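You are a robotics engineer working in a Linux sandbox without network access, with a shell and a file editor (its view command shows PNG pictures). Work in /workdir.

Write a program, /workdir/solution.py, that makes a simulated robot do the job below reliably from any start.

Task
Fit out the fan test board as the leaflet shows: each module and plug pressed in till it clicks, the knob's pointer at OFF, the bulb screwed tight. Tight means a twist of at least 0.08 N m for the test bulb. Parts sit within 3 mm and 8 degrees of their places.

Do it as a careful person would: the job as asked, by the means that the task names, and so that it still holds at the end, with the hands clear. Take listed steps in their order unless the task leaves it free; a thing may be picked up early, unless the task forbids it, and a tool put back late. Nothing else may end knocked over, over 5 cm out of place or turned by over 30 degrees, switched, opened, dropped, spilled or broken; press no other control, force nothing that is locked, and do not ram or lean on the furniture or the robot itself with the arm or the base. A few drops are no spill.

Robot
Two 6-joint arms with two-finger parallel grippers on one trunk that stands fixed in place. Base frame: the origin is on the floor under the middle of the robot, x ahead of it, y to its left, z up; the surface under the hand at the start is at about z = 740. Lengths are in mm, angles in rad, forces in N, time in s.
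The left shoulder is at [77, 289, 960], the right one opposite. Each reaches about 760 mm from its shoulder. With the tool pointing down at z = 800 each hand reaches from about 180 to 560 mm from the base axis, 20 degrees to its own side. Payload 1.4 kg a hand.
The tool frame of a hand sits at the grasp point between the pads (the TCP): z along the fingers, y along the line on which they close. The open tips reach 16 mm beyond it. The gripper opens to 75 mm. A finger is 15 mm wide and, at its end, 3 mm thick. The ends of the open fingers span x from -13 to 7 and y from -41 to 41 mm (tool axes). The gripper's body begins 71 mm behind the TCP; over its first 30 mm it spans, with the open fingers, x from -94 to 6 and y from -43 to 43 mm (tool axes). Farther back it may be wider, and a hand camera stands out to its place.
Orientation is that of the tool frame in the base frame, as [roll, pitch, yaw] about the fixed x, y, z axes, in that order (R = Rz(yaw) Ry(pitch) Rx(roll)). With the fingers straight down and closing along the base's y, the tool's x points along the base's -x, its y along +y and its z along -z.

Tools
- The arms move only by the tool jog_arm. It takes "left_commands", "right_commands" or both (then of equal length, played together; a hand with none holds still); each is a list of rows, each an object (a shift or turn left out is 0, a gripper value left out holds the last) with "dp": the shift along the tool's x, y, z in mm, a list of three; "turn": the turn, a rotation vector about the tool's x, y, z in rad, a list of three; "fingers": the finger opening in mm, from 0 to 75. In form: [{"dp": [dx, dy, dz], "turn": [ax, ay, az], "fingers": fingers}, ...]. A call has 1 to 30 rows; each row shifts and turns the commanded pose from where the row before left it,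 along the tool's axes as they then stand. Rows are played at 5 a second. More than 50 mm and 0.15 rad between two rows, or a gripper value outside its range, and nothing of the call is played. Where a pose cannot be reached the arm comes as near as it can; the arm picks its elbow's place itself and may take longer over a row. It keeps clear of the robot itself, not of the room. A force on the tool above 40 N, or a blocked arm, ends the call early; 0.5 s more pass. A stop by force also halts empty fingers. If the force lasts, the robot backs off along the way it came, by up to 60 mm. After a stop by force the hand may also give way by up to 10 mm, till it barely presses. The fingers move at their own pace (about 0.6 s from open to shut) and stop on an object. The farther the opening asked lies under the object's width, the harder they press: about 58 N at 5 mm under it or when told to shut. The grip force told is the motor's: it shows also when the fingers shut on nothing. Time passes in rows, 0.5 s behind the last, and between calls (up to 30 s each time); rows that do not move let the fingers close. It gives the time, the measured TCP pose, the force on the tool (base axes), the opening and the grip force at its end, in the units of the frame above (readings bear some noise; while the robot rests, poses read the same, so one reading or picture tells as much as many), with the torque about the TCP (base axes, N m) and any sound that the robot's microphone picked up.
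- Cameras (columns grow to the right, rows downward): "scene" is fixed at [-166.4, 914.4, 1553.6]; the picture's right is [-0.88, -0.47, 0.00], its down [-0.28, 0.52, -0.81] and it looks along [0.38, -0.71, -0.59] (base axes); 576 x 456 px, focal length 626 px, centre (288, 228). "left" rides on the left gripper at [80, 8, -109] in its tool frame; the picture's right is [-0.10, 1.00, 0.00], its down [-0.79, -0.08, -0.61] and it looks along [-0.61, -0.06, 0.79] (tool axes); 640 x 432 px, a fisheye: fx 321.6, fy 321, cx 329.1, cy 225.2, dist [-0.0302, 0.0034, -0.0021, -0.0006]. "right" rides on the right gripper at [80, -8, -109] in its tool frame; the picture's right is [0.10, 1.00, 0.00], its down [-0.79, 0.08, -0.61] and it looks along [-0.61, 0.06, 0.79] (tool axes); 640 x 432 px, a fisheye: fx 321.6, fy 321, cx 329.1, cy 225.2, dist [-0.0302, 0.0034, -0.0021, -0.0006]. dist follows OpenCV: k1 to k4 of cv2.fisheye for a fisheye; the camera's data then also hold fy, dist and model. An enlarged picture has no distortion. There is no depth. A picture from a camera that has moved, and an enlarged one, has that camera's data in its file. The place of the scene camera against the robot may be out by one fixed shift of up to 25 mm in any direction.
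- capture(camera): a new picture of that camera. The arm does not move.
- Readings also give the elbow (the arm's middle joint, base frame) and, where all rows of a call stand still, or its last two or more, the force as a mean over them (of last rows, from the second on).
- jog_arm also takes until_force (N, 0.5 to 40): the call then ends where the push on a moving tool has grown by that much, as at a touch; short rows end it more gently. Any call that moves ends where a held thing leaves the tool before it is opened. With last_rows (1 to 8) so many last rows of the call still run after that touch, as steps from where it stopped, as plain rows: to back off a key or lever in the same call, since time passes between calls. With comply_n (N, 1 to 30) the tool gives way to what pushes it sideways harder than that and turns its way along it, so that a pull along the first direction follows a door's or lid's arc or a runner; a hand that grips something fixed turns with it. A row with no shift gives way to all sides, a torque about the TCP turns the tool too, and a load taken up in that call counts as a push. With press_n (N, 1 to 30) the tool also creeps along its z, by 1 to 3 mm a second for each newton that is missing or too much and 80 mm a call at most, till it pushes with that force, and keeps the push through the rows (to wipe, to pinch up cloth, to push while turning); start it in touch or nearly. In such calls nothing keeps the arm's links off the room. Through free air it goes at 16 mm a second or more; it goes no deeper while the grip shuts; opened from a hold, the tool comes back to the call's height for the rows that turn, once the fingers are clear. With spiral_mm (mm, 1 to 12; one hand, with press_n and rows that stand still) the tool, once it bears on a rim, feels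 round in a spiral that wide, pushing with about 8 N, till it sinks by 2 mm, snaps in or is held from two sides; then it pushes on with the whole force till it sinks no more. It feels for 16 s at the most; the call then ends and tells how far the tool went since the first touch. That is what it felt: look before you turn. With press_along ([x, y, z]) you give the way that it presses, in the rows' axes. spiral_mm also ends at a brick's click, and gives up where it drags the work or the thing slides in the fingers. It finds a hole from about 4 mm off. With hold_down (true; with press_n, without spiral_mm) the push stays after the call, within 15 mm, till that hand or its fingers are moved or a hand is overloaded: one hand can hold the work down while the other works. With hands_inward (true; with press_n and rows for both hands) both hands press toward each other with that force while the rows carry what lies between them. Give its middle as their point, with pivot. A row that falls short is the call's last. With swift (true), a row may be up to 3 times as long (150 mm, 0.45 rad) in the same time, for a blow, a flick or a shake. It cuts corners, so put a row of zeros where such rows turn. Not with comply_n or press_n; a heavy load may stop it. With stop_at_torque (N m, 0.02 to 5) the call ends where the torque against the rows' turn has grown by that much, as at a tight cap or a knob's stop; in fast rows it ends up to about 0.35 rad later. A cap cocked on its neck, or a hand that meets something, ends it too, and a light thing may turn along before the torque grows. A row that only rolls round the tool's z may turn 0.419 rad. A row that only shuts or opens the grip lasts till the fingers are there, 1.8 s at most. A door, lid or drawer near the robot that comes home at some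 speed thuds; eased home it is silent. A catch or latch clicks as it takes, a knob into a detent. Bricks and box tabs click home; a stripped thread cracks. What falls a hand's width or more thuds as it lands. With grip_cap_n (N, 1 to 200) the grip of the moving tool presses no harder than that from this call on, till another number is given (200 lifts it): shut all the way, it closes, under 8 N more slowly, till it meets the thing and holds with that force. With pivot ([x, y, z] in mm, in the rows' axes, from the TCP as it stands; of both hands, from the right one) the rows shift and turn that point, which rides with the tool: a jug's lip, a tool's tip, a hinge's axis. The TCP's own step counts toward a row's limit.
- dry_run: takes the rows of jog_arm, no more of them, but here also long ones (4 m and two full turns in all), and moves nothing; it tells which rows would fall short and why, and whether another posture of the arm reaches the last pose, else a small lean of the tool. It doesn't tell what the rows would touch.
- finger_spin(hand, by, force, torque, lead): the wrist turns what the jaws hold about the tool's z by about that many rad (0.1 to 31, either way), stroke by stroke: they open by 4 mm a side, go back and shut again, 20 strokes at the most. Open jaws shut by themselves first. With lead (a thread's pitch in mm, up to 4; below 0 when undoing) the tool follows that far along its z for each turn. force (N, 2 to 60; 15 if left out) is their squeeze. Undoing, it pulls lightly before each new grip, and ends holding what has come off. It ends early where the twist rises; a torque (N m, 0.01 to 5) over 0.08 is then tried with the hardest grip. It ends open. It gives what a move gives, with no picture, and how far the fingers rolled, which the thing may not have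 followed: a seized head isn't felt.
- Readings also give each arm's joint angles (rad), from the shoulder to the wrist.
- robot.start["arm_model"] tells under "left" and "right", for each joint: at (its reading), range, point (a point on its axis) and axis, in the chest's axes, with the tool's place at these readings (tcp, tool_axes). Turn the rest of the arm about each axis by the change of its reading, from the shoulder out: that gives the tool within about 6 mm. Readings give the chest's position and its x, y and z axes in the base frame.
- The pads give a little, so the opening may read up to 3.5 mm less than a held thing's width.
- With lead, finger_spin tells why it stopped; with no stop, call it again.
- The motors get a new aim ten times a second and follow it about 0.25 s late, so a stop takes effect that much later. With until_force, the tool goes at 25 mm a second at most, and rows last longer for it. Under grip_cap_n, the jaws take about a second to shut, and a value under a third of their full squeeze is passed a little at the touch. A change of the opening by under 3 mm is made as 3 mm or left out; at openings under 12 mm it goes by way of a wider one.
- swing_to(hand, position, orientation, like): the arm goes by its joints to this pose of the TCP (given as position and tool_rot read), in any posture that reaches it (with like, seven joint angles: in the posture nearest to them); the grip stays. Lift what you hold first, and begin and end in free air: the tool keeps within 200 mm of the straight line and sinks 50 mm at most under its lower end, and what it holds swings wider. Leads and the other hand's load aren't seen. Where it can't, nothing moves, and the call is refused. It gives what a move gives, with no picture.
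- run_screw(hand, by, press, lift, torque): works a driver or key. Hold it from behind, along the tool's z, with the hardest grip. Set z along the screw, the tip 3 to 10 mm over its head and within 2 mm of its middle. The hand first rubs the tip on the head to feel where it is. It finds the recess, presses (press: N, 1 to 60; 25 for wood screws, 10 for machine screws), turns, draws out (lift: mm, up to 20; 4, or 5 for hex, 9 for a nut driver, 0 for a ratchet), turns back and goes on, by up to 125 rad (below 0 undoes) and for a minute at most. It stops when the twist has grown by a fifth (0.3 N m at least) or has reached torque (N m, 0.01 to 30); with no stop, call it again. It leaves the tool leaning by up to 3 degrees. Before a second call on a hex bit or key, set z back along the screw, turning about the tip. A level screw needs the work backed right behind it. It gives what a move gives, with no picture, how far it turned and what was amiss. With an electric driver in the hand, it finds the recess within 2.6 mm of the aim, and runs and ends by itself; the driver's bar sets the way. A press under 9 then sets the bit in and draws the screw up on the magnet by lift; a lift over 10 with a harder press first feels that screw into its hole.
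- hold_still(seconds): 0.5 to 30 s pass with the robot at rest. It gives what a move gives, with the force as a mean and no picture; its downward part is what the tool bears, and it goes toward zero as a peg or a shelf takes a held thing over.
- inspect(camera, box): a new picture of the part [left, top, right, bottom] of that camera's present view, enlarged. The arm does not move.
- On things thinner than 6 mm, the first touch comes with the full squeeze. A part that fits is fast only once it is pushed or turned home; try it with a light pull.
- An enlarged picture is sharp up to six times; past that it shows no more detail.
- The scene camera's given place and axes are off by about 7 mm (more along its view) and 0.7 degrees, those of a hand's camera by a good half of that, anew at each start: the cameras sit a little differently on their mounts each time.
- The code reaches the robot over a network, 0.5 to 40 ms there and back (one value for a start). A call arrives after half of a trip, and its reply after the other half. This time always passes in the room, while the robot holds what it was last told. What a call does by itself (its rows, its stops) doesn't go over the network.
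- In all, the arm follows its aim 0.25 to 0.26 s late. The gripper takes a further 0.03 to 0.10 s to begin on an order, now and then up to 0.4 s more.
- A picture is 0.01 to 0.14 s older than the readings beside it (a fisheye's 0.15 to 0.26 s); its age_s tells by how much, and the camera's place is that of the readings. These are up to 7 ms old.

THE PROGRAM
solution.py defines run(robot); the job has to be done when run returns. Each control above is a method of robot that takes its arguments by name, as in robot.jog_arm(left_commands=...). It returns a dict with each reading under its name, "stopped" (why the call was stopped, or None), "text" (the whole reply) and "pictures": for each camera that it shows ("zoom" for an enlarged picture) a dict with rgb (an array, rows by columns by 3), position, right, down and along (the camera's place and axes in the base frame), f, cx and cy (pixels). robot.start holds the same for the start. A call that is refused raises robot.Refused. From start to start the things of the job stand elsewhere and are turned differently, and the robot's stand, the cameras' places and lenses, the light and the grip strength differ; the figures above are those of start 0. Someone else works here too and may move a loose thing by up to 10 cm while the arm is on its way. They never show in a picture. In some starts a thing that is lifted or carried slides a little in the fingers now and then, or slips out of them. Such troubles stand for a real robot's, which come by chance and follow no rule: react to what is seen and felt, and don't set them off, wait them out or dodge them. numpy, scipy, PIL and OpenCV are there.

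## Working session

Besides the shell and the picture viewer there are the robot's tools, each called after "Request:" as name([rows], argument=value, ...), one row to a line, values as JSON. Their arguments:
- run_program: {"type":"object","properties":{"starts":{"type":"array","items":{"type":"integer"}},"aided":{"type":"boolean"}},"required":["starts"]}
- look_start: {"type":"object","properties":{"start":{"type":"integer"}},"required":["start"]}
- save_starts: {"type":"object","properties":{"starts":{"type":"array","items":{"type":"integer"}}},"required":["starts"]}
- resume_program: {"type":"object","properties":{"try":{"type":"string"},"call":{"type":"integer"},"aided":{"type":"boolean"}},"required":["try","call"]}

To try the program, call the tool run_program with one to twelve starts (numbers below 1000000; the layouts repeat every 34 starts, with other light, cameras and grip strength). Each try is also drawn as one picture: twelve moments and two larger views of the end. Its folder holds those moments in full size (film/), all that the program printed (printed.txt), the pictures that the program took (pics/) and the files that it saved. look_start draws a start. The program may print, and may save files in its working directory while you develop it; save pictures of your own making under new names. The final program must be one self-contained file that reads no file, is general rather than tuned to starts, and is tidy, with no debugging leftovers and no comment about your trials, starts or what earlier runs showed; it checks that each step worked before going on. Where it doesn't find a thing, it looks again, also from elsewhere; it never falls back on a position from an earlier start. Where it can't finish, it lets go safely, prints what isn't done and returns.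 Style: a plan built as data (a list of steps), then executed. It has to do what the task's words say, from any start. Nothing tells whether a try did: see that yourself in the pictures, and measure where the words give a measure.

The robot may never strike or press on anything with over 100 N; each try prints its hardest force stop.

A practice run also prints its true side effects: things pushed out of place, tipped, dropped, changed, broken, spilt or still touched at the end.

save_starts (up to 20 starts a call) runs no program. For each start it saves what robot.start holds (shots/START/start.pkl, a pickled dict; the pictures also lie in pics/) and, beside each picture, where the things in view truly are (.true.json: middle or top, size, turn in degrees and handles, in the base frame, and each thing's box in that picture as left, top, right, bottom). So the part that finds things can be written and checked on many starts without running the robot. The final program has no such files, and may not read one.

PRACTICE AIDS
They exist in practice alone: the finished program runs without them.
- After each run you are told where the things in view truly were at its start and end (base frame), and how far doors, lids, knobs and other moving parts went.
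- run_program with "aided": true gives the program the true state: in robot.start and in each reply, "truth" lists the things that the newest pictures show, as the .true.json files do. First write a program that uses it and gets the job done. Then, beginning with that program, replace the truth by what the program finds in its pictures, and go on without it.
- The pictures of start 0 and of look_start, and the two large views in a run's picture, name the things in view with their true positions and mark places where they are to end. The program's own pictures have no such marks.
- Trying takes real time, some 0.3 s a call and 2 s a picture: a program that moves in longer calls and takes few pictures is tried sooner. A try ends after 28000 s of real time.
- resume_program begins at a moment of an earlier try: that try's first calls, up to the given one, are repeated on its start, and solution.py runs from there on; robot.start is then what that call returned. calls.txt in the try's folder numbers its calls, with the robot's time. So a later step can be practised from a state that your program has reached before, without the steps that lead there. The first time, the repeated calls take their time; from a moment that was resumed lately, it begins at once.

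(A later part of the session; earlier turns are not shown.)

View /workdir/tmp/m.png

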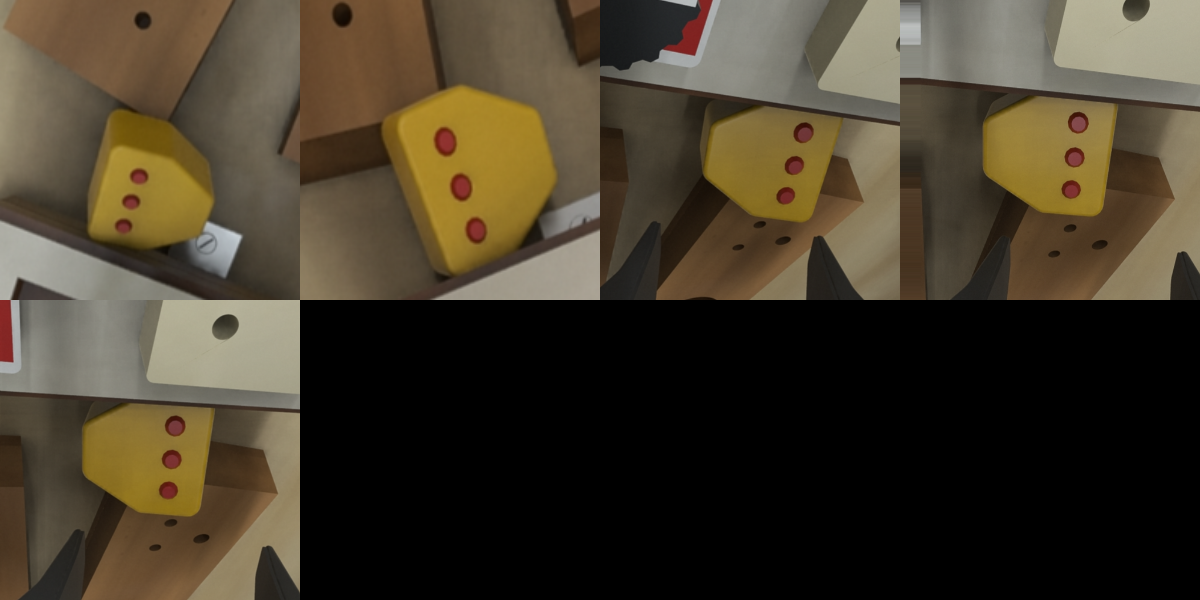

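```bash
cd /workdir && wc -l src/*.py && ls runs | tail -20
```

```text
    15 src/00_head.py
    13 src/05_plan.py
    94 src/10_geom.py
   127 src/20_shapes.py
   107 src/25_catalogue.py
   125 src/30_vision.py
   115 src/35_kinematics.py
    64 src/40_hand.py
    48 src/45_room.py
   193 src/47_find.py
   222 src/50_arm.py
    43 src/55_grasp.py
    82 src/60_cell.py
   104 src/62_fetch.py
   183 src/65_plan.py
   124 src/70_sight.py
   141 src/75_hands.py
   147 src/77_fit.py
   115 src/80_start.py
   148 src/90_main.py
  2210 total
020_start0
020_start8
021_start7
021_start8
022_start14
022_start2
022_start3
022_start5
023_start3
024_start3
025_start5
026_start14
026_start3
027_start14
028_start0
028_start12
028_start14
028_start2
028_start5
028_start9
```

```bash
cd /workdir && cat src/00_head.py src/05_plan.py src/10_geom.py src/20_shapes.py src/25_catalogue.py
```

```text
import math
from collections import Counter, namedtuple
from contextlib import suppress
from functools import cache, cached_property, partial

import cv2
import numpy as np
from scipy.sparse.csgraph import dijkstra
from scipy.spatial import ConvexHull
from scipy.spatial.distance import cdist
from scipy.spatial.transform import Rotation

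cv2.setNumThreads(1)
OPPONENT = np.array([[0.33, 0.34, 0.33], [1.2, -1.2, 0], [-0.7, -0.7, 1.4]], np.float32)

# The leaflet's order: each part's kind, its place on the board, how high its foot ends above the plate, and how deep it goes in.
Step = namedtuple("Step", "kind x y z depth")
PLAN = [Step("bulb holder", -104, 35, -16, 16), Step("capacitor socket", -24, 35, -16, 16),
        Step("two-pin socket", 52, 35, -16, 16), Step("three-pin socket", 116, 35, -16, 16),
        Step("main switch", -116, -35, -16, 16), Step("fuse base", -80, -35, -16, 16), Step("pilot lamp", -44, -35, -16, 16),
        Step("rocker switch", -4, -35, -16, 16), Step("rocker switch", 27, -35, -16, 16), Step("rocker switch", 58, -35, -16, 16),
        Step("fan regulator", 116, -35, -16, 16),
        Step("bulb", -104, 35, 11, 14),
        Step("fuse carrier", -80, -35, -2, 13), Step("knob", 116, -35, 11.5, 10.5),
        Step("capacitor", -43, 35, -1, 12), Step("capacitor", -5, 35, -1, 12),
        Step("neon tester", 52, 35, -5.2, 16.2), Step("three-pin plug", 116, 35, -5.3, 16.3)]


# ---------------------------------------------------------------- rigid motions, one or many at a time

def norm(v):
    return np.sqrt(np.square(v).sum(-1))


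def unit(v):
    return v / np.maximum(norm(v)[..., None], 1e-12)


def about(axis, angle):
    R, i, j = np.zeros(np.shape(angle) + (3, 3)), (axis + 1) % 3, (axis + 2) % 3
    R[..., axis, axis] = 1
    R[..., i, i] = R[..., j, j] = np.cos(angle)
    R[..., j, i] = np.sin(angle)
    R[..., i, j] = -R[..., j, i]
    return R


rx, ry, rz = (partial(about, axis) for axis in range(3))


def frame(R=np.eye(3), p=(0, 0, 0)):
    T = np.zeros(np.broadcast_shapes(np.shape(R)[:-2], np.shape(p)[:-1]) + (4, 4))
    T[..., :3, :3], T[..., :3, 3], T[..., 3, 3] = R, p, 1
    return T


def shift(x=0, y=0, z=0):
    return frame(p=np.stack(np.broadcast_arrays(x, y, z), -1))


def inv(T):
    R = T[..., :3, :3].swapaxes(-1, -2)
    return frame(R, -(R @ T[..., :3, 3:])[..., 0])


def apply(T, points):
    return np.asarray(points) @ T[..., :3, :3].swapaxes(-1, -2) + (T[..., :3, 3] if np.ndim(points) == 1 else T[..., None, :3, 3])


def turn(vector):
    return Rotation.from_rotvec(np.array(vector, float)).as_matrix()


def turn_of(R):
    return Rotation.from_matrix(np.array(R)).as_rotvec()


def twist(x):
    """The motion made of a shift x[:3] and a rotation vector x[3:]."""
    return frame(turn(x[..., 3:]), x[..., :3])


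def twist_of(T):
    return np.concatenate([T[..., :3, 3], turn_of(T[..., :3, :3])], -1)


def offset(now, goal):
    """The shift and the turn, along the base's axes, from one pose to another."""
    return np.r_[goal[:3, 3] - now[:3, 3], turn_of(goal[:3, :3] @ now[:3, :3].T)]


def between(start, goal, shares):
    step = np.multiply.outer(shares, offset(start, goal))
    return frame(turn(step[..., 3:]) @ start[:3, :3], start[:3, 3] + step[..., :3])


def adjoint(T):
    """Carries small twists from the frame T into the frame that T is given in."""
    R, (x, y, z) = T[:3, :3], T[:3, 3]
    A = np.zeros((6, 6))
    A[:3, :3] = A[3:, 3:] = R
    A[:3, 3:] = np.array([[0, -z, y], [z, 0, -x], [-y, x, 0]]) @ R
    return A


def stiffness(mm, degrees):
    """Information matrix of a pose that is known to so many mm and degrees along its axes."""
    return np.diag(1 / np.r_[np.broadcast_to(mm, 3), np.radians(np.broadcast_to(degrees, 3))] ** 2)


def wrap(a):
    return (a + np.pi) % (2 * np.pi) - np.pi


def heading(v):
    return np.arctan2(v[..., 1], v[..., 0])


def grid(*axes):
    return np.stack(np.meshgrid(*axes, indexing="ij"), -1).reshape(-1, len(axes)).astype(float)


# ---------------------------------------------------------------- shapes

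def circle(r, x=0, y=0, n=24):
    a = np.arange(n) * 2 * np.pi / n
    return np.c_[x + r * np.cos(a), y + r * np.sin(a)]


def rounded(corners, r, inset=0):
    """Outline of a counter-clockwise polygon with corners rounded to radius r."""
    corners = np.asarray(corners, float)
    along = unit(np.roll(corners, -1, 0) - corners)
    outward = np.c_[along[:, 1], -along[:, 0]]
    points = []
    for corner, a, b in zip(corners, np.roll(outward, 1, 0), outward):
        centre = corner - r * (a + b) / (1 + a @ b)
        points += [centre + (r - inset) * unit(a + t * (b - a)) for t in (0, 0.36, 0.64, 1)]
    return np.array(points)


def rect(w, d, x=0, y=0):
    return np.array([[-w, -d], [w, -d], [w, d], [-w, d]]) / 2 + [x, y]


def at(outline, z):
    return np.c_[outline, np.full(len(outline), z)]


def prism(outline, bottom, top):
    return [at(outline, bottom), at(outline, top)]


def lathe(profile, x=0, y=0, n=24):
    return [at(circle(r, x, y, n), z) for r, z in profile]


def pillow(corners, r, bottom, top, fillet):
    """A prism with rounded corners and filleted top and bottom edges."""
    steps = [(fillet * (1 - math.sin(a)), fillet * (1 - math.cos(a))) for a in np.linspace(0, np.pi / 2, 4)]
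    return ([at(rounded(corners, r, i), bottom + h) for i, h in steps]
            + [at(rounded(corners, r, i), top - h) for i, h in steps[::-1]])


class Shape:
    """Convex solids, each lofted through rings, and outlines drawn on them, as sampled edges."""

    def __init__(self, solids, marks=(), spacing=2.0):
        self.hulls, edges = [], []
        for rings in solids:
            a = np.array(rings, float)
            b = np.roll(a, -1, 1)
            sides = unit(np.cross(b[1:] - a[:-1], a[1:] - b[:-1]))
            ends = [sign * unit(np.cross(a[k], b[k]).sum(0)) for sign, k in ((-1, 0), (1, -1))]
            normals = np.vstack([sides.reshape(-1, 3), ends])
            self.hulls.append(np.c_[normals, (a.reshape(-1, 3) @ normals.T).max(0)])
            faces = np.concatenate([np.broadcast_to(ends[0], a[:1].shape), sides, np.broadcast_to(ends[1], a[:1].shape)])
            for p, q, m, n in ((a, b, faces[:-1], faces[1:]), (a[:-1], a[1:], sides, np.roll(sides, 1, 1))):
                edges.append(np.concatenate([p, q, m, n, (m * n).sum(-1, keepdims=True) < 0.78], -1).reshape(-1, 13))
        for ring, normal in marks:
            normal = np.broadcast_to(normal, ring.shape)
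            sides = np.c_[ring, np.roll(ring, -1, 0), normal, normal, np.ones(len(ring))]
            edges.append(sides if len(ring) > 2 else sides[:1])
        edges = np.vstack(edges)
        length = np.linalg.norm(edges[:, 3:6] - edges[:, :3], axis=1)
        count = np.ceil(length / spacing + 0.013).astype(int)
        owner = np.repeat(np.arange(len(edges)), count)
        t = ((np.arange(len(owner)) - (np.cumsum(count) - count)[owner] + 0.5) / count[owner])[:, None]
        edges = edges[owner]
        self.points = edges[:, :3] * (1 - t) + edges[:, 3:6] * t
        self.tangents = unit(edges[:, 3:6] - edges[:, :3])
        self.faces = edges[:, 6:9], edges[:, 9:12]
        self.sharp = edges[:, 12] > 0
        self.weights = (length / count)[owner]
        self.corners = np.vstack([np.vstack(rings) for rings in solids] or [ring for ring, _ in marks])
        self.low, self.high = self.corners.min(0), self.corners.max(0)
        self.centre = (self.low + self.high) / 2
        self.radius = norm(self.corners - self.centre).max()
        self.volume = sum(ConvexHull(np.vstack(rings)).volume for rings in solids)

    def hides(self, points, eye, margin):
        """Which points lie behind the shape, grown by margin, as seen from eye."""
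        hidden = np.zeros(len(points), bool)
        for hull in self.hulls:
            near = points @ hull[:, :3].T - hull[:, 3] - margin
            step = near - (hull[:, :3] @ eye - hull[:, 3] - margin)
            t = near / np.where(abs(step) < 1e-9, 1e-9, step)
            hidden |= np.where(step > 0, t, 0).max(1, initial=0) < np.where(step > 0, 1, t).min(1, initial=1)
        return hidden

    def seen_from(self, eye):
        """Indices of the edge samples that show from eye, and which of them lie on the outline."""
        rays = eye - self.points
        a, b = ((face * rays).sum(1) > 0 for face in self.faces)
        index = np.flatnonzero((a != b) | (a & self.sharp))
        index = index[~self.hides(self.points[index], eye, -0.12)]
        return index, (a != b)[index]

    def distance(self, points):
        """A lower bound on each point's distance from the shape."""
        return np.min([(points @ hull[:, :3].T - hull[:, 3]).max(1) for hull in self.hulls], 0)


class Thing:
    """A part or a piece of furniture; pad is the room that is left round it beyond the usual."""

    def __init__(self, kind, pose, shape=None, pad=0.0):
        self.kind, self.pose, self.shape, self.pad = kind, pose, shape or SHAPES[kind], pad

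    @property
    def middle(self):
        return apply(self.pose, self.shape.centre)


def unhidden(points, eye, covers, but=None):
    """Which points are hidden from eye by none of the covers: pairs of a thing and the margin round it."""
    good = np.ones(len(points), bool)
    for thing, margin in covers:
        if thing is not but:
            back, shape = inv(thing.pose), thing.shape
            local, origin = apply(back, points), apply(back, eye)
            rays = local - origin
            t = np.clip(rays @ (shape.centre - origin) / (rays * rays).sum(1), 0, 1)
            near = good & (norm(origin + t[:, None] * rays - shape.centre) < shape.radius + margin)
            if near.any():
                good[near] = ~shape.hides(local[near], origin, margin)
    return good


# ---------------------------------------------------------------- the board and its parts

TABLE, PLATE = 740.0, 780.0
UP = np.array([0.0, 0.0, 1.0])
BODY, CAP = 16.0, 27.0
WINDOWS = [(-104, 35, 48), (-24, 35, 74), (52, 35, 32), (116, 35, 48), (-116, -35, 26), (-80, -35, 30),
           (-44, -35, 26), (-4, -35, 26), (27, -35, 26), (58, -35, 26), (116, -35, 48)]
PLATE_OUTLINE = rect(292, 141, 8, -1)


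def drawn(outline, z):
    return at(outline, z + 0.05), UP


def board_shape():
    """The board, with x to the right and y to the back, and its origin on the plate."""
    marks = [drawn(rounded(PLATE_OUTLINE, 3), -0.05)]
    for x, y, width in WINDOWS:
        window = rect(width - 3.6, 40.4, x, y)
        marks.append(drawn(window, -0.05))
        for a, b in zip(at(window, -3), np.roll(at(window, -3), -1, 0)):
            marks.append((np.array([a + 4 * unit(b - a), b - 4 * unit(b - a)]), np.cross(UP, unit(b - a))))
    return Shape([], marks)


def module(width, solids=(), marks=()):
    body = [at(rect(width - 6.6, 37.4), 0), *prism(rect(width - 4, 40), 1.3, BODY + 0.2)]
    return Shape([body, prism(rounded(rect(width, 44), 2), BODY, CAP), *solids], marks, 1.5)


def pin(r, top, x, y):
    return lathe([(r - 0.9, 0), (r, 1.1), (r, top + 0.3)], x, y, 10)


def blade(y):
    return [at(rect(1, 6, 0, y), 0), *prism(rect(2, 7, 0, y), 0.8, 13.3)]


def holes(*places):
    return [drawn(circle(r, x, y, 12), CAP) for r, x, y in places]


def dome(r, z, rise, start=0.0):
    return [(r * math.cos(a), z + rise * math.sin(a)) for a in np.linspace(start, 1.42, 7)]


PLUG_OUTLINE = [(-19, -18), (19, -18), (19, 2), (8, 20), (-8, 20), (-19, 2)]
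SHAPES = {
    "bulb holder": module(48, [lathe([(18, CAP - 0.2), (18, 45.7)], n=32)], [drawn(circle(13.3, n=32), 45.7)]),
    "capacitor socket": module(74, marks=holes(*[(1.75, x, y) for x, y in grid([-19, 19], [-5, 5])])),
    "two-pin socket": module(32, marks=holes((2.25, 0, -8), (2.25, 0, 8))),
    "three-pin socket": module(48, marks=holes((3.75, 0, 11), (2.75, -9.5, -8), (2.75, 9.5, -8))),
    "main switch": module(26, [pillow(rect(15, 30), 2.05, 22, 31, 2)]),
    "fuse base": module(30, marks=[drawn(rect(2.6, 7.6, 0, y), CAP) for y in (-11, 11)]),
    "pilot lamp": module(26, [lathe([(7, CAP - 0.2)] + dome(7, 28.7, 3), n=20)]),
    "rocker switch": module(26, [pillow(rect(15, 30), 2.05, 22, 31, 2)]),
    "fan regulator": module(48, [lathe([(3, CAP - 0.2), (3, 37), (2, 38)], n=16)],
                            [drawn(rect(13, 6, x, 17.35), CAP) for x in (-14.5, 14.5)]),
    "bulb": Shape([lathe([(5, 0), (12.7, 4.6), (12.7, 19.7)], n=32), lathe([(14.6, 19.5), (15.05, 31.5)], n=32),
                   lathe([(13.2, 27), (21.05, 44), (22.3, 48.6), (22.2, 52.6), (21.3, 61.5), (19.3, 64.8), (16.25, 67.6),
                          (10.4, 71.4), (3, 73)], n=32)], spacing=1.5),
    "fuse carrier": Shape([pillow(rect(18, 38), 3.05, 13, 33, 3), blade(-11), blade(11)], spacing=1.2),
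    "knob": Shape([lathe([(12, 0), (12.35, 19.2)])], [drawn(rect(2.2, 9.8, 0, 6.8), 19.2)], 1.2),
    "capacitor": Shape([lathe([(12, 12), (12, 52.2), (11.2, 53)], n=32), pin(1.5, 12, 0, -5), pin(1.5, 12, 0, 5)],
                       [(at(circle(12.05, n=32), z), at(circle(1, n=32), 0)) for z in (41.4, 46.5)], 1.2),
    "neon tester": Shape([pillow(rect(22, 34), 4.05, 16.2, 38.2, 4), pin(2, 16.2, 0, -8), pin(2, 16.2, 0, 8),
                          lathe([(5, 38), (3, 41.2)], n=16)], spacing=1.2),
    "three-pin plug": Shape([pillow(PLUG_OUTLINE, 4, 16.3, 40, 1.5), pin(3.5, 16.3, 0, 11), pin(2.5, 16.3, -9.5, -8),
                             pin(2.5, 16.3, 9.5, -8)] + [lathe([(3, 39.8), (2, 42)], x, -7, 12) for x in (-10, 0, 10)],
                            spacing=1.2),
}
BOARD = board_shape()
BOARD_BOX = Shape([prism(rect(298, 147, 8, -1), TABLE - PLATE, 0)], spacing=20)
RACKS = {"long rack": ((285, -30), Shape([prism(rect(166, 55), 0, 24)], spacing=4)),
         "short rack": ((285, 60), Shape([prism(rect(150, 60), 0, 24)], spacing=4))}

# Each kind's colour (hue against the white plate, then brightness against the table), and the number of
# turns about its axis that leave it the same (0: any turn).
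WHITE, CREAM, BLACK = (0.97, 0.99, 1.04, 1.45), (1.03, 1.02, 0.95, 1.33), (0.95, 0.98, 1.07, 0.45)
LOOKS = {"bulb holder": (BLACK, 2), "capacitor socket": ((0.57, 0.87, 1.56, 0.9), 2),
         "two-pin socket": ((0.93, 0.98, 1.09, 0.98), 2), "three-pin socket": (CREAM, 1),
         "main switch": ((1.55, 0.71, 0.74, 0.72), 2), "fuse base": ((1.22, 0.91, 0.87, 0.57), 2),
         "pilot lamp": ((0.65, 1.46, 0.89, 0.72), 2), "rocker switch": (WHITE, 2), "fan regulator": (WHITE, 1),
         "bulb": (WHITE, 0), "fuse carrier": (CREAM, 2), "knob": (BLACK, 1), "capacitor": (WHITE, 2),
         "neon tester": ((1.55, 0.9, 0.55, 0.8), 2), "three-pin plug": ((1.36, 1.13, 0.51, 0.9), 1)}
TABLE_HUE = np.array([1.115, 1.02, 0.865])
ROUND = ("bulb", "knob", "capacitor")
LOOSE = (*ROUND, "fuse carrier", "neon tester", "three-pin plug")


@cache
def rests(kind):
    """The poses in which a part can lie on a level top with its middle over the origin; upright comes first."""
    shape, order = SHAPES[kind], LOOKS[kind][1]
    heart = shape.centre + {"bulb": -8, "capacitor": 5}.get(kind, 2) * UP
    planes = ConvexHull(shape.corners - heart).equations
    feet = -planes[:, :3] * planes[:, 3:]
    planes = planes[(feet @ planes[:, :3].T + planes[:, 3]).max(1) < 0.02]
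    twins = rz(np.arange(0, 2 * np.pi, 0.1 if kind in ROUND else 2 * np.pi / order))
    downs = [-UP]
    for down in planes[np.argsort(-planes[:, 3]), :3]:
        if (twins @ down @ np.transpose(downs)).max() < 0.9:
            downs.append(down)
    turns = [ry(np.pi - math.acos(min(down[2], 1))) @ rz(-heading(down)) for down in downs[1:]]
    return [frame(R, -np.r_[R[:2] @ shape.centre, (shape.corners @ R[2]).min()]) for R in [np.eye(3), *turns]]
```

```bash
cd /workdir && cat src/30_vision.py src/45_room.py src/47_find.py
```

```text
# ---------------------------------------------------------------- fitting shapes to pictures

class View:
    """An undistorted picture with its camera's pose and the things that may hide part of it."""

    def __init__(self, picture, camera, hand, white):
        self.rgb, self.f, self.white = picture["rgb"], picture["f"], np.float32(white)
        self.middle = np.array([picture["cx"], picture["cy"]]) - 0.5
        self.size = np.array(self.rgb.shape[1::-1])
        self.camera, self.eye, self.hand, self.covers = camera, camera[:3, 3], hand, []
        self.levels, self.maps = {}, {}

    def level(self, k):
        """Brightness and two colour differences, at 1 / 2 ** k of the full size."""
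        if k not in self.levels:
            if k:
                self.levels[k] = cv2.pyrDown(self.level(k - 1))
            else:
                smooth = cv2.GaussianBlur(self.rgb.astype(np.float32), (0, 0), 0.7)
                self.levels[k] = cv2.transform(smooth, OPPONENT)
        return self.levels[k]

    def pixels(self, points):
        c = apply(inv(self.camera), points)
        return c[..., :2] / np.maximum(c[..., 2:], 1) * self.f + self.middle

    def ground(self, uv, z):
        """The points at the height z that show at these pixels."""
        rays = np.concatenate([(uv - self.middle) / self.f, np.ones_like(uv[..., :1])], -1) @ self.camera[:3, :3].T
        return self.eye + rays * ((z - self.eye[2]) / np.minimum(rays[..., 2:], -0.02))

    def shows(self, points, but=None):
        """Which points fall in the picture and are hidden by nothing."""
        uv = self.pixels(points)
        return ((uv > 3) & (uv < self.size - 4)).all(1) & unhidden(points, self.eye, self.hand + self.covers, but)

    def move(self, motion):
        """Puts the camera and its hand elsewhere."""
        self.camera = motion @ self.camera
        self.eye = self.camera[:3, 3]
        for thing, _ in self.hand:
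            thing.pose = motion @ thing.pose

    def edges(self, shape, pose, most, but=None):
        """At most so many evenly spread edge samples of the shape that show, and the share that shows."""
        index, _ = shape.seen_from(apply(inv(pose), self.eye))
        if len(index) > most:
            total = np.cumsum(shape.weights[index])
            index = index[np.searchsorted(total, (np.arange(most) + 0.5) / most * total[-1])]
        good = self.shows(apply(pose, shape.points[index]), but=but)
        return index[good], good.mean() if len(good) else 0.0

    def lines(self, shape, pose, index):
        """Pixels and normals of edge samples, and how a twist of the shape moves them along the normals."""
        T = inv(self.camera) @ pose
        local = shape.points[index]
        c, d = apply(T, local), shape.tangents[index] @ T[:3, :3].T
        flat = c[:, :2] / c[:, 2:]
        along = unit(d[:, :2] - flat * d[:, 2:])
        normal = np.c_[-along[:, 1], along[:, 0]]
        pull = (np.c_[normal, -(normal * flat).sum(1)] * self.f / c[:, 2:]) @ T[:3, :3]
        return flat * self.f + self.middle, normal, np.c_[pull, np.cross(local, pull)]

    def crossings(self, uv, normal, reach):
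        """Offsets and strengths of the picture's edges across each line, within reach pixels."""
        k = int(np.clip(math.floor(math.log2(reach / 7)), 0, 3))
        step = 2 ** k * 0.7
        count = int(reach / step) + 2
        offsets = np.arange(-count, count + 1) * step
        along = np.c_[normal[:, 1], -normal[:, 0]] * 2 ** k * 1.3
        base = uv[:, None] + offsets[:, None] * normal[:, None]
        left, mid, right = (cv2.remap(self.level(k), ((base + s * along[:, None]) / 2 ** k).astype(np.float32), None,
                                      cv2.INTER_LINEAR, borderMode=cv2.BORDER_REPLICATE) for s in (-1, 0, 1))
        profile = (left + mid + right) / 3
        across = np.linalg.norm(profile[:, 2:] - profile[:, :-2], axis=2) / 1.4
        aslant = np.linalg.norm(left - right, axis=2)[:, 2:-2] / 2.6
        a, b, c = across[:, :-2], across[:, 1:-1], across[:, 2:]
        peak = (b > a) & (b >= c)
        fine = np.where(peak, 0.5 * (a - c) / np.minimum(a - 2 * b + c, -1e-9), 0)
        grain = 0.022 * (profile[:, 2:-2, 0] + 14)
        strength = peak * b ** 2 / (b ** 2 + 4 * aslant ** 2 + grain ** 2) * np.sqrt(b / (b.max(1, keepdims=True) + 1e-9))
        return offsets[2:-2] + fine * step, strength


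Fit = namedtuple("Fit", "pose score information shown")


def fit_shape(views, shape, pose, prior, reach, but=None, most=220, riders=()):
    """Refines a pose on the edges in the views, searching reach mm at first.

    prior is the information matrix of pose, in the shape's frame; riders are things that move with it.
    """
    members = [(shape, np.eye(4), but)] + [(t.shape, inv(pose) @ t.pose, t) for t in riders]
    T, score, shown, information = pose, 0.0, 0.0, np.zeros((6, 6))
    for stage, span in enumerate([reach * 0.45 ** k for k in range(6) if reach * 0.45 ** k > 0.55] + [0.5, 0.5]):
        if stage % 2 == 0:
            samples = [[view.edges(s, T @ place, most if s is shape else 90, own) for s, place, own in members] for view in views]
            shown = max(sample[0][1] for sample in samples)
        rows = []
        for view, sample in zip(views, samples):
            lines = [view.lines(s, T @ place, index) for (s, place, _), (index, _) in zip(members, sample)]
            uv, normal = (np.vstack([line[k] for line in lines]) for k in (0, 1))
            if len(uv) >= 8:
                pixels = max(span * view.f / norm(apply(T, shape.centre) - view.eye), 2.2)
                slopes = np.vstack([line[2] @ adjoint(inv(member[1])) for line, member in zip(lines, members)])
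                rows.append((slopes, *view.crossings(uv, normal, pixels * 1.3), pixels / 2))
        if not rows:
            return Fit(T, 0.0, np.zeros((6, 6)), 0.0)
        x, away = np.zeros(6), twist_of(inv(pose) @ T)
        for _ in range(5):
            information, push, hits = np.zeros((6, 6)), np.zeros(6), []
            for slopes, offsets, strength, sigma in rows:
                w = strength * np.exp(-0.5 * ((offsets - (slopes @ x)[:, None]) / sigma) ** 2)
                total = w.sum(1)
                goal = (w * offsets).sum(1) / (total + 1e-9)
                weight = total / (total + 0.2) / (4 * sigma ** 2)
                information += slopes.T @ (slopes * weight[:, None])
                push += slopes.T @ (goal * weight)
                hits.append(w.max(1))
            x = np.linalg.solve(information + prior, push - prior @ away)
        T = T @ twist(x)
        score = float(np.concatenate(hits).mean())
    return Fit(T, score, information, shown)


# ---------------------------------------------------------------- what is in the way

def block(x, y, z):
    return Shape([prism(rect(x[1] - x[0], y[1] - y[0], sum(x) / 2, sum(y) / 2), *z)], spacing=1e4)


BEAM = Thing("beam", np.eye(4), block((-200, 142), (-520, 520), (700, 893)), 10)
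LEAFLET = Shape([[np.c_[np.full(3, x), [(150, 0), (340, 0), (315, 252)]] for x in (-208, 212)]], spacing=1e4)
NEIGHBOURS = [((-900, -428), (-200, 140), (0, 60)), ((-900, -445), (140, 380), (0, 260)), ((-430, -366), (-82, -4), (0, 40)),
              ((-423, -359), (48, 112), (0, 47)), ((-405, -377), (66, 94), (0, 142)), ((-400, -357), (-155, -129), (0, 20))]
TABLE_LOW, TABLE_HIGH = np.array([-420, -255]), np.array([520, 380])


def furniture(board):
    """The work place that the board is screwed to, with the next work place to its left."""
    bench = board @ shift(z=TABLE - PLATE)
    return [BEAM, Thing("table", bench, block((-1000, 560), (-262, 420), (-50, 0))),
            Thing("wall", bench, block((TABLE_HIGH[0], 900), (-1000, 600), (-50, 900)), 2),
            Thing("leaflet", bench, LEAFLET, 4), Thing("board", board, BOARD_BOX),
            Thing("brackets", bench, block((-162, 178), (-12, 12), (0, 7))),
            *[Thing("neighbour", bench, block(*box), 3) for box in NEIGHBOURS]]


def clearance(centres, radii, things, far=40.0):
    """For each set of balls, how near it comes to the things; far at the most."""
    flat = centres.reshape(-1, 3)
    radii = np.broadcast_to(radii, centres.shape[:-1]).ravel()
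    gaps = np.full(len(flat), far)
    for thing in things:
        shape = thing.shape
        index = np.flatnonzero(norm(flat - thing.middle) < shape.radius + radii + far + thing.pad)
        local = apply(inv(thing.pose), flat[index])
        rough = norm(np.maximum(abs(local - shape.centre) - (shape.high - shape.centre), 0)) - radii[index] - thing.pad
        near = rough < gaps[index]
        if near.any():
            index = index[near]
            fine = shape.distance(local[near]) - radii[index] - thing.pad
            gaps[index] = np.minimum(gaps[index], np.where(rough[near] > -radii[index] - thing.pad, np.maximum(fine, rough[near]), fine))
    return gaps.reshape(centres.shape[:-1]).min(-1)


def apart(centres, radii, other_centres, other_radii):
    """For each set of balls, how near it comes to another set; only every few of the fingers' points count."""
    mine, theirs = ((r > 0) | (np.arange(len(r)) % 7 == 0) for r in (radii, other_radii))
    distances = cdist(centres[..., mine, :].reshape(-1, 3), other_centres[theirs]) - np.maximum(other_radii[theirs], 8)
    return (distances.min(1).reshape(*centres.shape[:-2], -1) - np.maximum(radii[mine], 8)).min(-1)


# ---------------------------------------------------------------- finding parts in pictures

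def level_prior(shape, pose, mm, degrees):
    """Information on a shape's pose whose middle is known to so many mm and degrees along the base's axes."""
    A = adjoint(frame(pose[:3, :3]) @ frame(p=-shape.centre))
    return A.T @ stiffness(mm, degrees) @ A


def ridges(view, k):
    """How much of an edge lies near each pixel of a level, for eight directions, with a border of 64 pixels."""
    if k not in view.maps:
        gx, gy = (cv2.Sobel(view.level(k), cv2.CV_32F, *axes, scale=1 / 8) for axes in ((1, 0), (0, 1)))
        a, b = (gx * gx - gy * gy).sum(2), 2 * (gx * gy).sum(2)
        power = np.hypot(a, b) + 1e-6
        sharp = power / (power + (0.022 * (view.level(k)[..., 0] + 14)) ** 2) * np.sqrt(power / cv2.dilate(power, np.ones((5, 5))))
        maps = []
        for angle in np.arange(8) * np.pi / 4:
            ridge = cv2.dilate(sharp * np.maximum((a * math.cos(angle) + b * math.sin(angle)) / power, 0) ** 2, np.ones((3, 3)))
            maps.append(np.pad(cv2.GaussianBlur(ridge, (0, 0), 0.8) - 0.5 * cv2.blur(ridge, (19, 19)), 64))
        view.maps[k] = np.float32(maps)
    return view.maps[k]


def tints(view):
    """Hue and brightness against the table near by, at half the size."""
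    if "tints" not in view.maps:
        rgb = cv2.pyrDown(view.rgb.astype(np.float32)) / view.white + 1
        bright = rgb.mean(2, keepdims=True)
        wood = np.exp(-np.square((rgb / bright - TABLE_HUE) / 0.05).sum(2, keepdims=True)) + 1e-4
        coarse = cv2.GaussianBlur(cv2.resize(np.dstack([bright * wood, wood]), (40, 40), interpolation=cv2.INTER_AREA), (0, 0), 5)
        light = cv2.resize(coarse[..., 0] / coarse[..., 1], rgb.shape[1::-1])
        view.maps["tints"] = np.float32(np.dstack([rgb / bright, np.log(bright[..., 0] / light)]))
    return view.maps["tints"]


@cache
def core(shape):
    """Points well inside a shape."""
    points = grid(*np.linspace(shape.low, shape.high, 11).T)
    points = points[shape.distance(points) < -3.5]
    return points[np.linspace(0, len(points) - 1, 40).astype(int)]


def colour_match(view, kind, pose):
    """From 0 to 1, how well the picture has the kind's colour where the part would be."""
    uv = np.clip(view.pixels(apply(pose, core(SHAPES[kind]))), 0, view.size - 1).astype(int) // 2
    seen, colour = tints(view)[uv[:, 1], uv[:, 0]], np.array(LOOKS[kind][0])
    hue = colour[:3] - 1
    share = np.clip((seen[:, :3] - 1) @ hue / (hue @ hue), 0.65, 1.4)
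    astray = norm(seen[:, :3] - 1 - share[:, None] * hue) / (0.055 + 0.13 * norm(hue))
    lighter = seen[:, 3] - math.log(colour[3])
    dark = np.where(lighter > 0, lighter / (0.22 if colour[3] > 0.85 else 0.4), lighter / (0.3 if colour[3] > 0.85 else 0.9))
    return np.sort(np.exp(-0.5 * (astray ** 2 + dark ** 2)))[16:].mean()


@cache
def outline(shape, direction):
    """A few edge samples that show from a direction."""
    index = shape.seen_from(shape.centre + 350 * unit(np.array(direction, float)))[0]
    total = np.cumsum(shape.weights[index])
    return index[np.searchsorted(total, (np.arange(64) + 0.5) / 64 * total[-1])]


def slide(view, shape, poses, reach):
    """Shifts each pose, level and by up to reach mm, to where its edges lie best; gives the scores and the poses."""
    middles = apply(poses, shape.centre)
    scale = view.f / norm(middles[0] - view.eye)
    k = int(np.clip(round(math.log2(scale / 0.85)), 0, 3))
    index = np.array([outline(shape, tuple(d)) for d in np.rint(4 * unit(apply(inv(poses), view.eye) - shape.centre)).tolist()])
    uv, ahead = (view.pixels(apply(poses, shape.points[index] + s * shape.tangents[index])) / 2 ** k for s in (0, 1))
    maps = ridges(view, k)
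    height, width = maps.shape[1:]
    span = min(int(reach * scale / 2 ** k), 30)
    offsets = grid(*[np.arange(-span, span + 1, 2)] * 2).astype(int)
    cells = np.clip(np.rint(uv) + 64, 31, [width - 32, height - 32]).astype(int)
    slants = (np.rint(heading(ahead - uv) / (np.pi / 8)).astype(int) + 4) % 8
    scores = maps.take(((slants * height + cells[..., 1]) * width + cells[..., 0])[..., None] + offsets @ [1, width]).mean(1)
    moved = view.ground(view.pixels(middles) + offsets[scores.argmax(1)] * 2 ** k, middles[:, 2:])
    return scores.max(1), frame(p=moved - middles) @ poses


def lies(kind, usual):
    """The ways in which a part may lie: the usual ones, or all of them."""
    poses = rests(kind)
    if kind == "capacitor":
        poses = [*poses, *[shift(z=20) @ frame(ry(a)) @ frame(p=-SHAPES[kind].centre) for a in (0.85, 2.2)]]
    return poses[:2 if kind in ("bulb", "capacitor", "fuse carrier") else 1] if usual else poses


def guesses(view, kinds, uv, floor, usual):
    """The kinds and poses that may explain what shows round a pixel, the likeliest first."""
    found = []
    for kind in kinds:
        shape = SHAPES[kind]
        for rest in lies(kind, usual):
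            upright = abs(rest[2, 2]) > 0.99
            count = 1 if upright and not LOOKS[kind][1] else 26 // (LOOKS[kind][1] if upright else 1)
            place = view.ground(uv, floor + apply(rest, shape.centre)[2]) * [1, 1, 0] + floor * UP
            scores, poses = slide(view, shape, frame(rz(np.arange(count) * np.pi / 13), place) @ rest, 0.8 * shape.radius + 3)
            pose = poses[scores.argmax()]
            found.append((scores.max() * (0.25 + colour_match(view, kind, pose)), kind, pose))
    return sorted(found, key=lambda guess: -guess[0])


def best_turn(views, kind, pose, prior, but=None):
    """The best fit among the turns of a part about its own axis that look nearly alike."""
    count = {"knob": 12, "capacitor": 6, "bulb": 1}.get(kind, 2 if LOOKS[kind][1] == 1 else 1)
    turns = frame(rz(np.arange(count) * 2 * np.pi / max(LOOKS[kind][1], 1) / count))
    return max((fit_shape(views, SHAPES[kind], pose @ T, adjoint(T).T @ prior @ adjoint(T), 2.5, but=but) for T in turns),
               key=lambda fit: fit.score)


def recognise(view, kinds, uv, floor=TABLE, usual=True):
    """The merit, kind and pose of the part that shows round a pixel."""
    best = (0, None, None)
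    ranked = guesses(view, kinds, uv, floor, usual)[:4]
    for rank, kind, pose in ranked:
        if rank > max(0.2, 0.62 * ranked[0][0]):
            shape = SHAPES[kind]
            fit = fit_shape([view], shape, pose, level_prior(shape, pose, (5, 5, 1.5), (4, 4, 12)), 4.5, most=120)
            merit = fit.score * (0.35 + 0.65 * colour_match(view, kind, fit.pose)) * min(1, fit.shown + 0.35)
            best = max(best, (merit * (shape.radius / 30) ** 0.15, kind, fit.pose), key=lambda entry: entry[0])
    return best


def paint(mask, view, shape, pose):
    corners = apply(pose, shape.corners)
    if len(corners) <= 8:
        corners = np.linspace(corners[:, None], corners, 12).reshape(-1, 3)
    corners = corners[apply(inv(view.camera), corners)[:, 2] > 15]
    if len(corners) > 2:
        cv2.fillConvexPoly(mask, cv2.convexHull(np.int32(view.pixels(corners) / 2)), 1)


def spots(view, explained):
    """Pixels round which there are edges that none of the explained things account for."""
    mask = np.zeros(view.level(1).shape[:2], np.uint8)
    for thing in explained:
        paint(mask, view, thing.shape, thing.pose)
    edges = np.maximum(ridges(view, 1).max(0)[64:-64, 64:-64] - 0.3, 0) * (1 - cv2.dilate(mask, np.ones((7, 7))))
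    size = view.f / (view.eye[2] - TABLE) / 2
    density = cv2.GaussianBlur(edges, (0, 0), 11 * size)
    peaks = (density == cv2.dilate(density, np.ones((int(16 * size) | 1,) * 2))) & (density > 0.025)
    return np.argwhere(peaks)[:, ::-1] * 2.0


def find_parts(views, wanted, board, known, usual=True):
    """Looks in the views for the wanted kinds, among all that the known things don't account for."""
    found, wanted = [], list(wanted)
    solid = [t for t in known if t.kind not in ("table", "wall", "beam")]
    hidden = [t for t in solid if t.kind not in RACKS and (usual or t.kind != "board")]
    seeds = []
    for view in views:
        view.covers = [(t, -1.0) for t in solid]
        for uv in spots(view, [t for t, _ in view.hand] + hidden):
            place = view.ground(uv, TABLE + 15)
            on_table = apply(inv(board), place)[:2]
            if (on_table > TABLE_LOW - 25).all() and (on_table < TABLE_HIGH + 10).all():
                seeds.append((unit(view.eye - place)[2] * min(1, np.minimum(uv, view.size - uv).min() / 70), view, uv))
    seeds.sort(key=lambda seed: -seed[0])
    results = {}
    for least in (0.62, 0.52, 0.42):
        for n, (_, view, uv) in enumerate(seeds):
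            if not wanted or any(t.shape.hides(apply(inv(t.pose), view.ground(uv[None], TABLE)), apply(inv(t.pose), view.eye), 3)[0] for t in found):
                continue
            if n not in results or results[n][0] > 0.3:
                floors = [TABLE] + [PLATE + 8] * int(not usual and BOARD_BOX.distance(apply(inv(board), view.ground(uv[None], PLATE)))[0] < 25)
                results[n] = max((recognise(view, sorted(set(wanted)), uv, floor, usual) for floor in floors), key=lambda entry: entry[0])
            merit, kind, pose = results[n]
            if merit > least and clearance(apply(pose, core(SHAPES[kind])), 0, [t for t in solid + found if t.kind not in RACKS]) > -1:
                found.append(Thing(kind, best_turn([view], kind, pose, level_prior(SHAPES[kind], pose, 2, (6, 6, 12))).pose))
                found[-1].merit = merit
                wanted.remove(kind)
                for other in views:
                    other.covers.append((found[-1], 0.5))
    return found


def find_racks(views, board):
    """The two racks to the right of the board."""
    racks = []
    for kind, (place, shape) in RACKS.items():
        guess = board @ shift(*place, TABLE - PLATE)
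        fits = []
        for view in sorted(views, key=lambda view: -view.edges(shape, guess, 40)[1] - unit(view.eye - guess[:3, 3])[2])[:3]:
            scores, poses = slide(view, shape, guess @ frame(rz(np.radians(np.arange(-9, 10, 1.5)))), 30)
            pose = poses[scores.argmax()]
            fits.append(fit_shape([view], shape, pose, stiffness((5, 5, 0.7), (0.5, 0.5, 3)), 4))
        fit = max(fits, key=lambda fit: fit.score * fit.shown)
        racks.append(Thing(kind, fit.pose, shape) if fit.score > 0.45 else Thing(kind, guess, shape, 15))
    return racks
```

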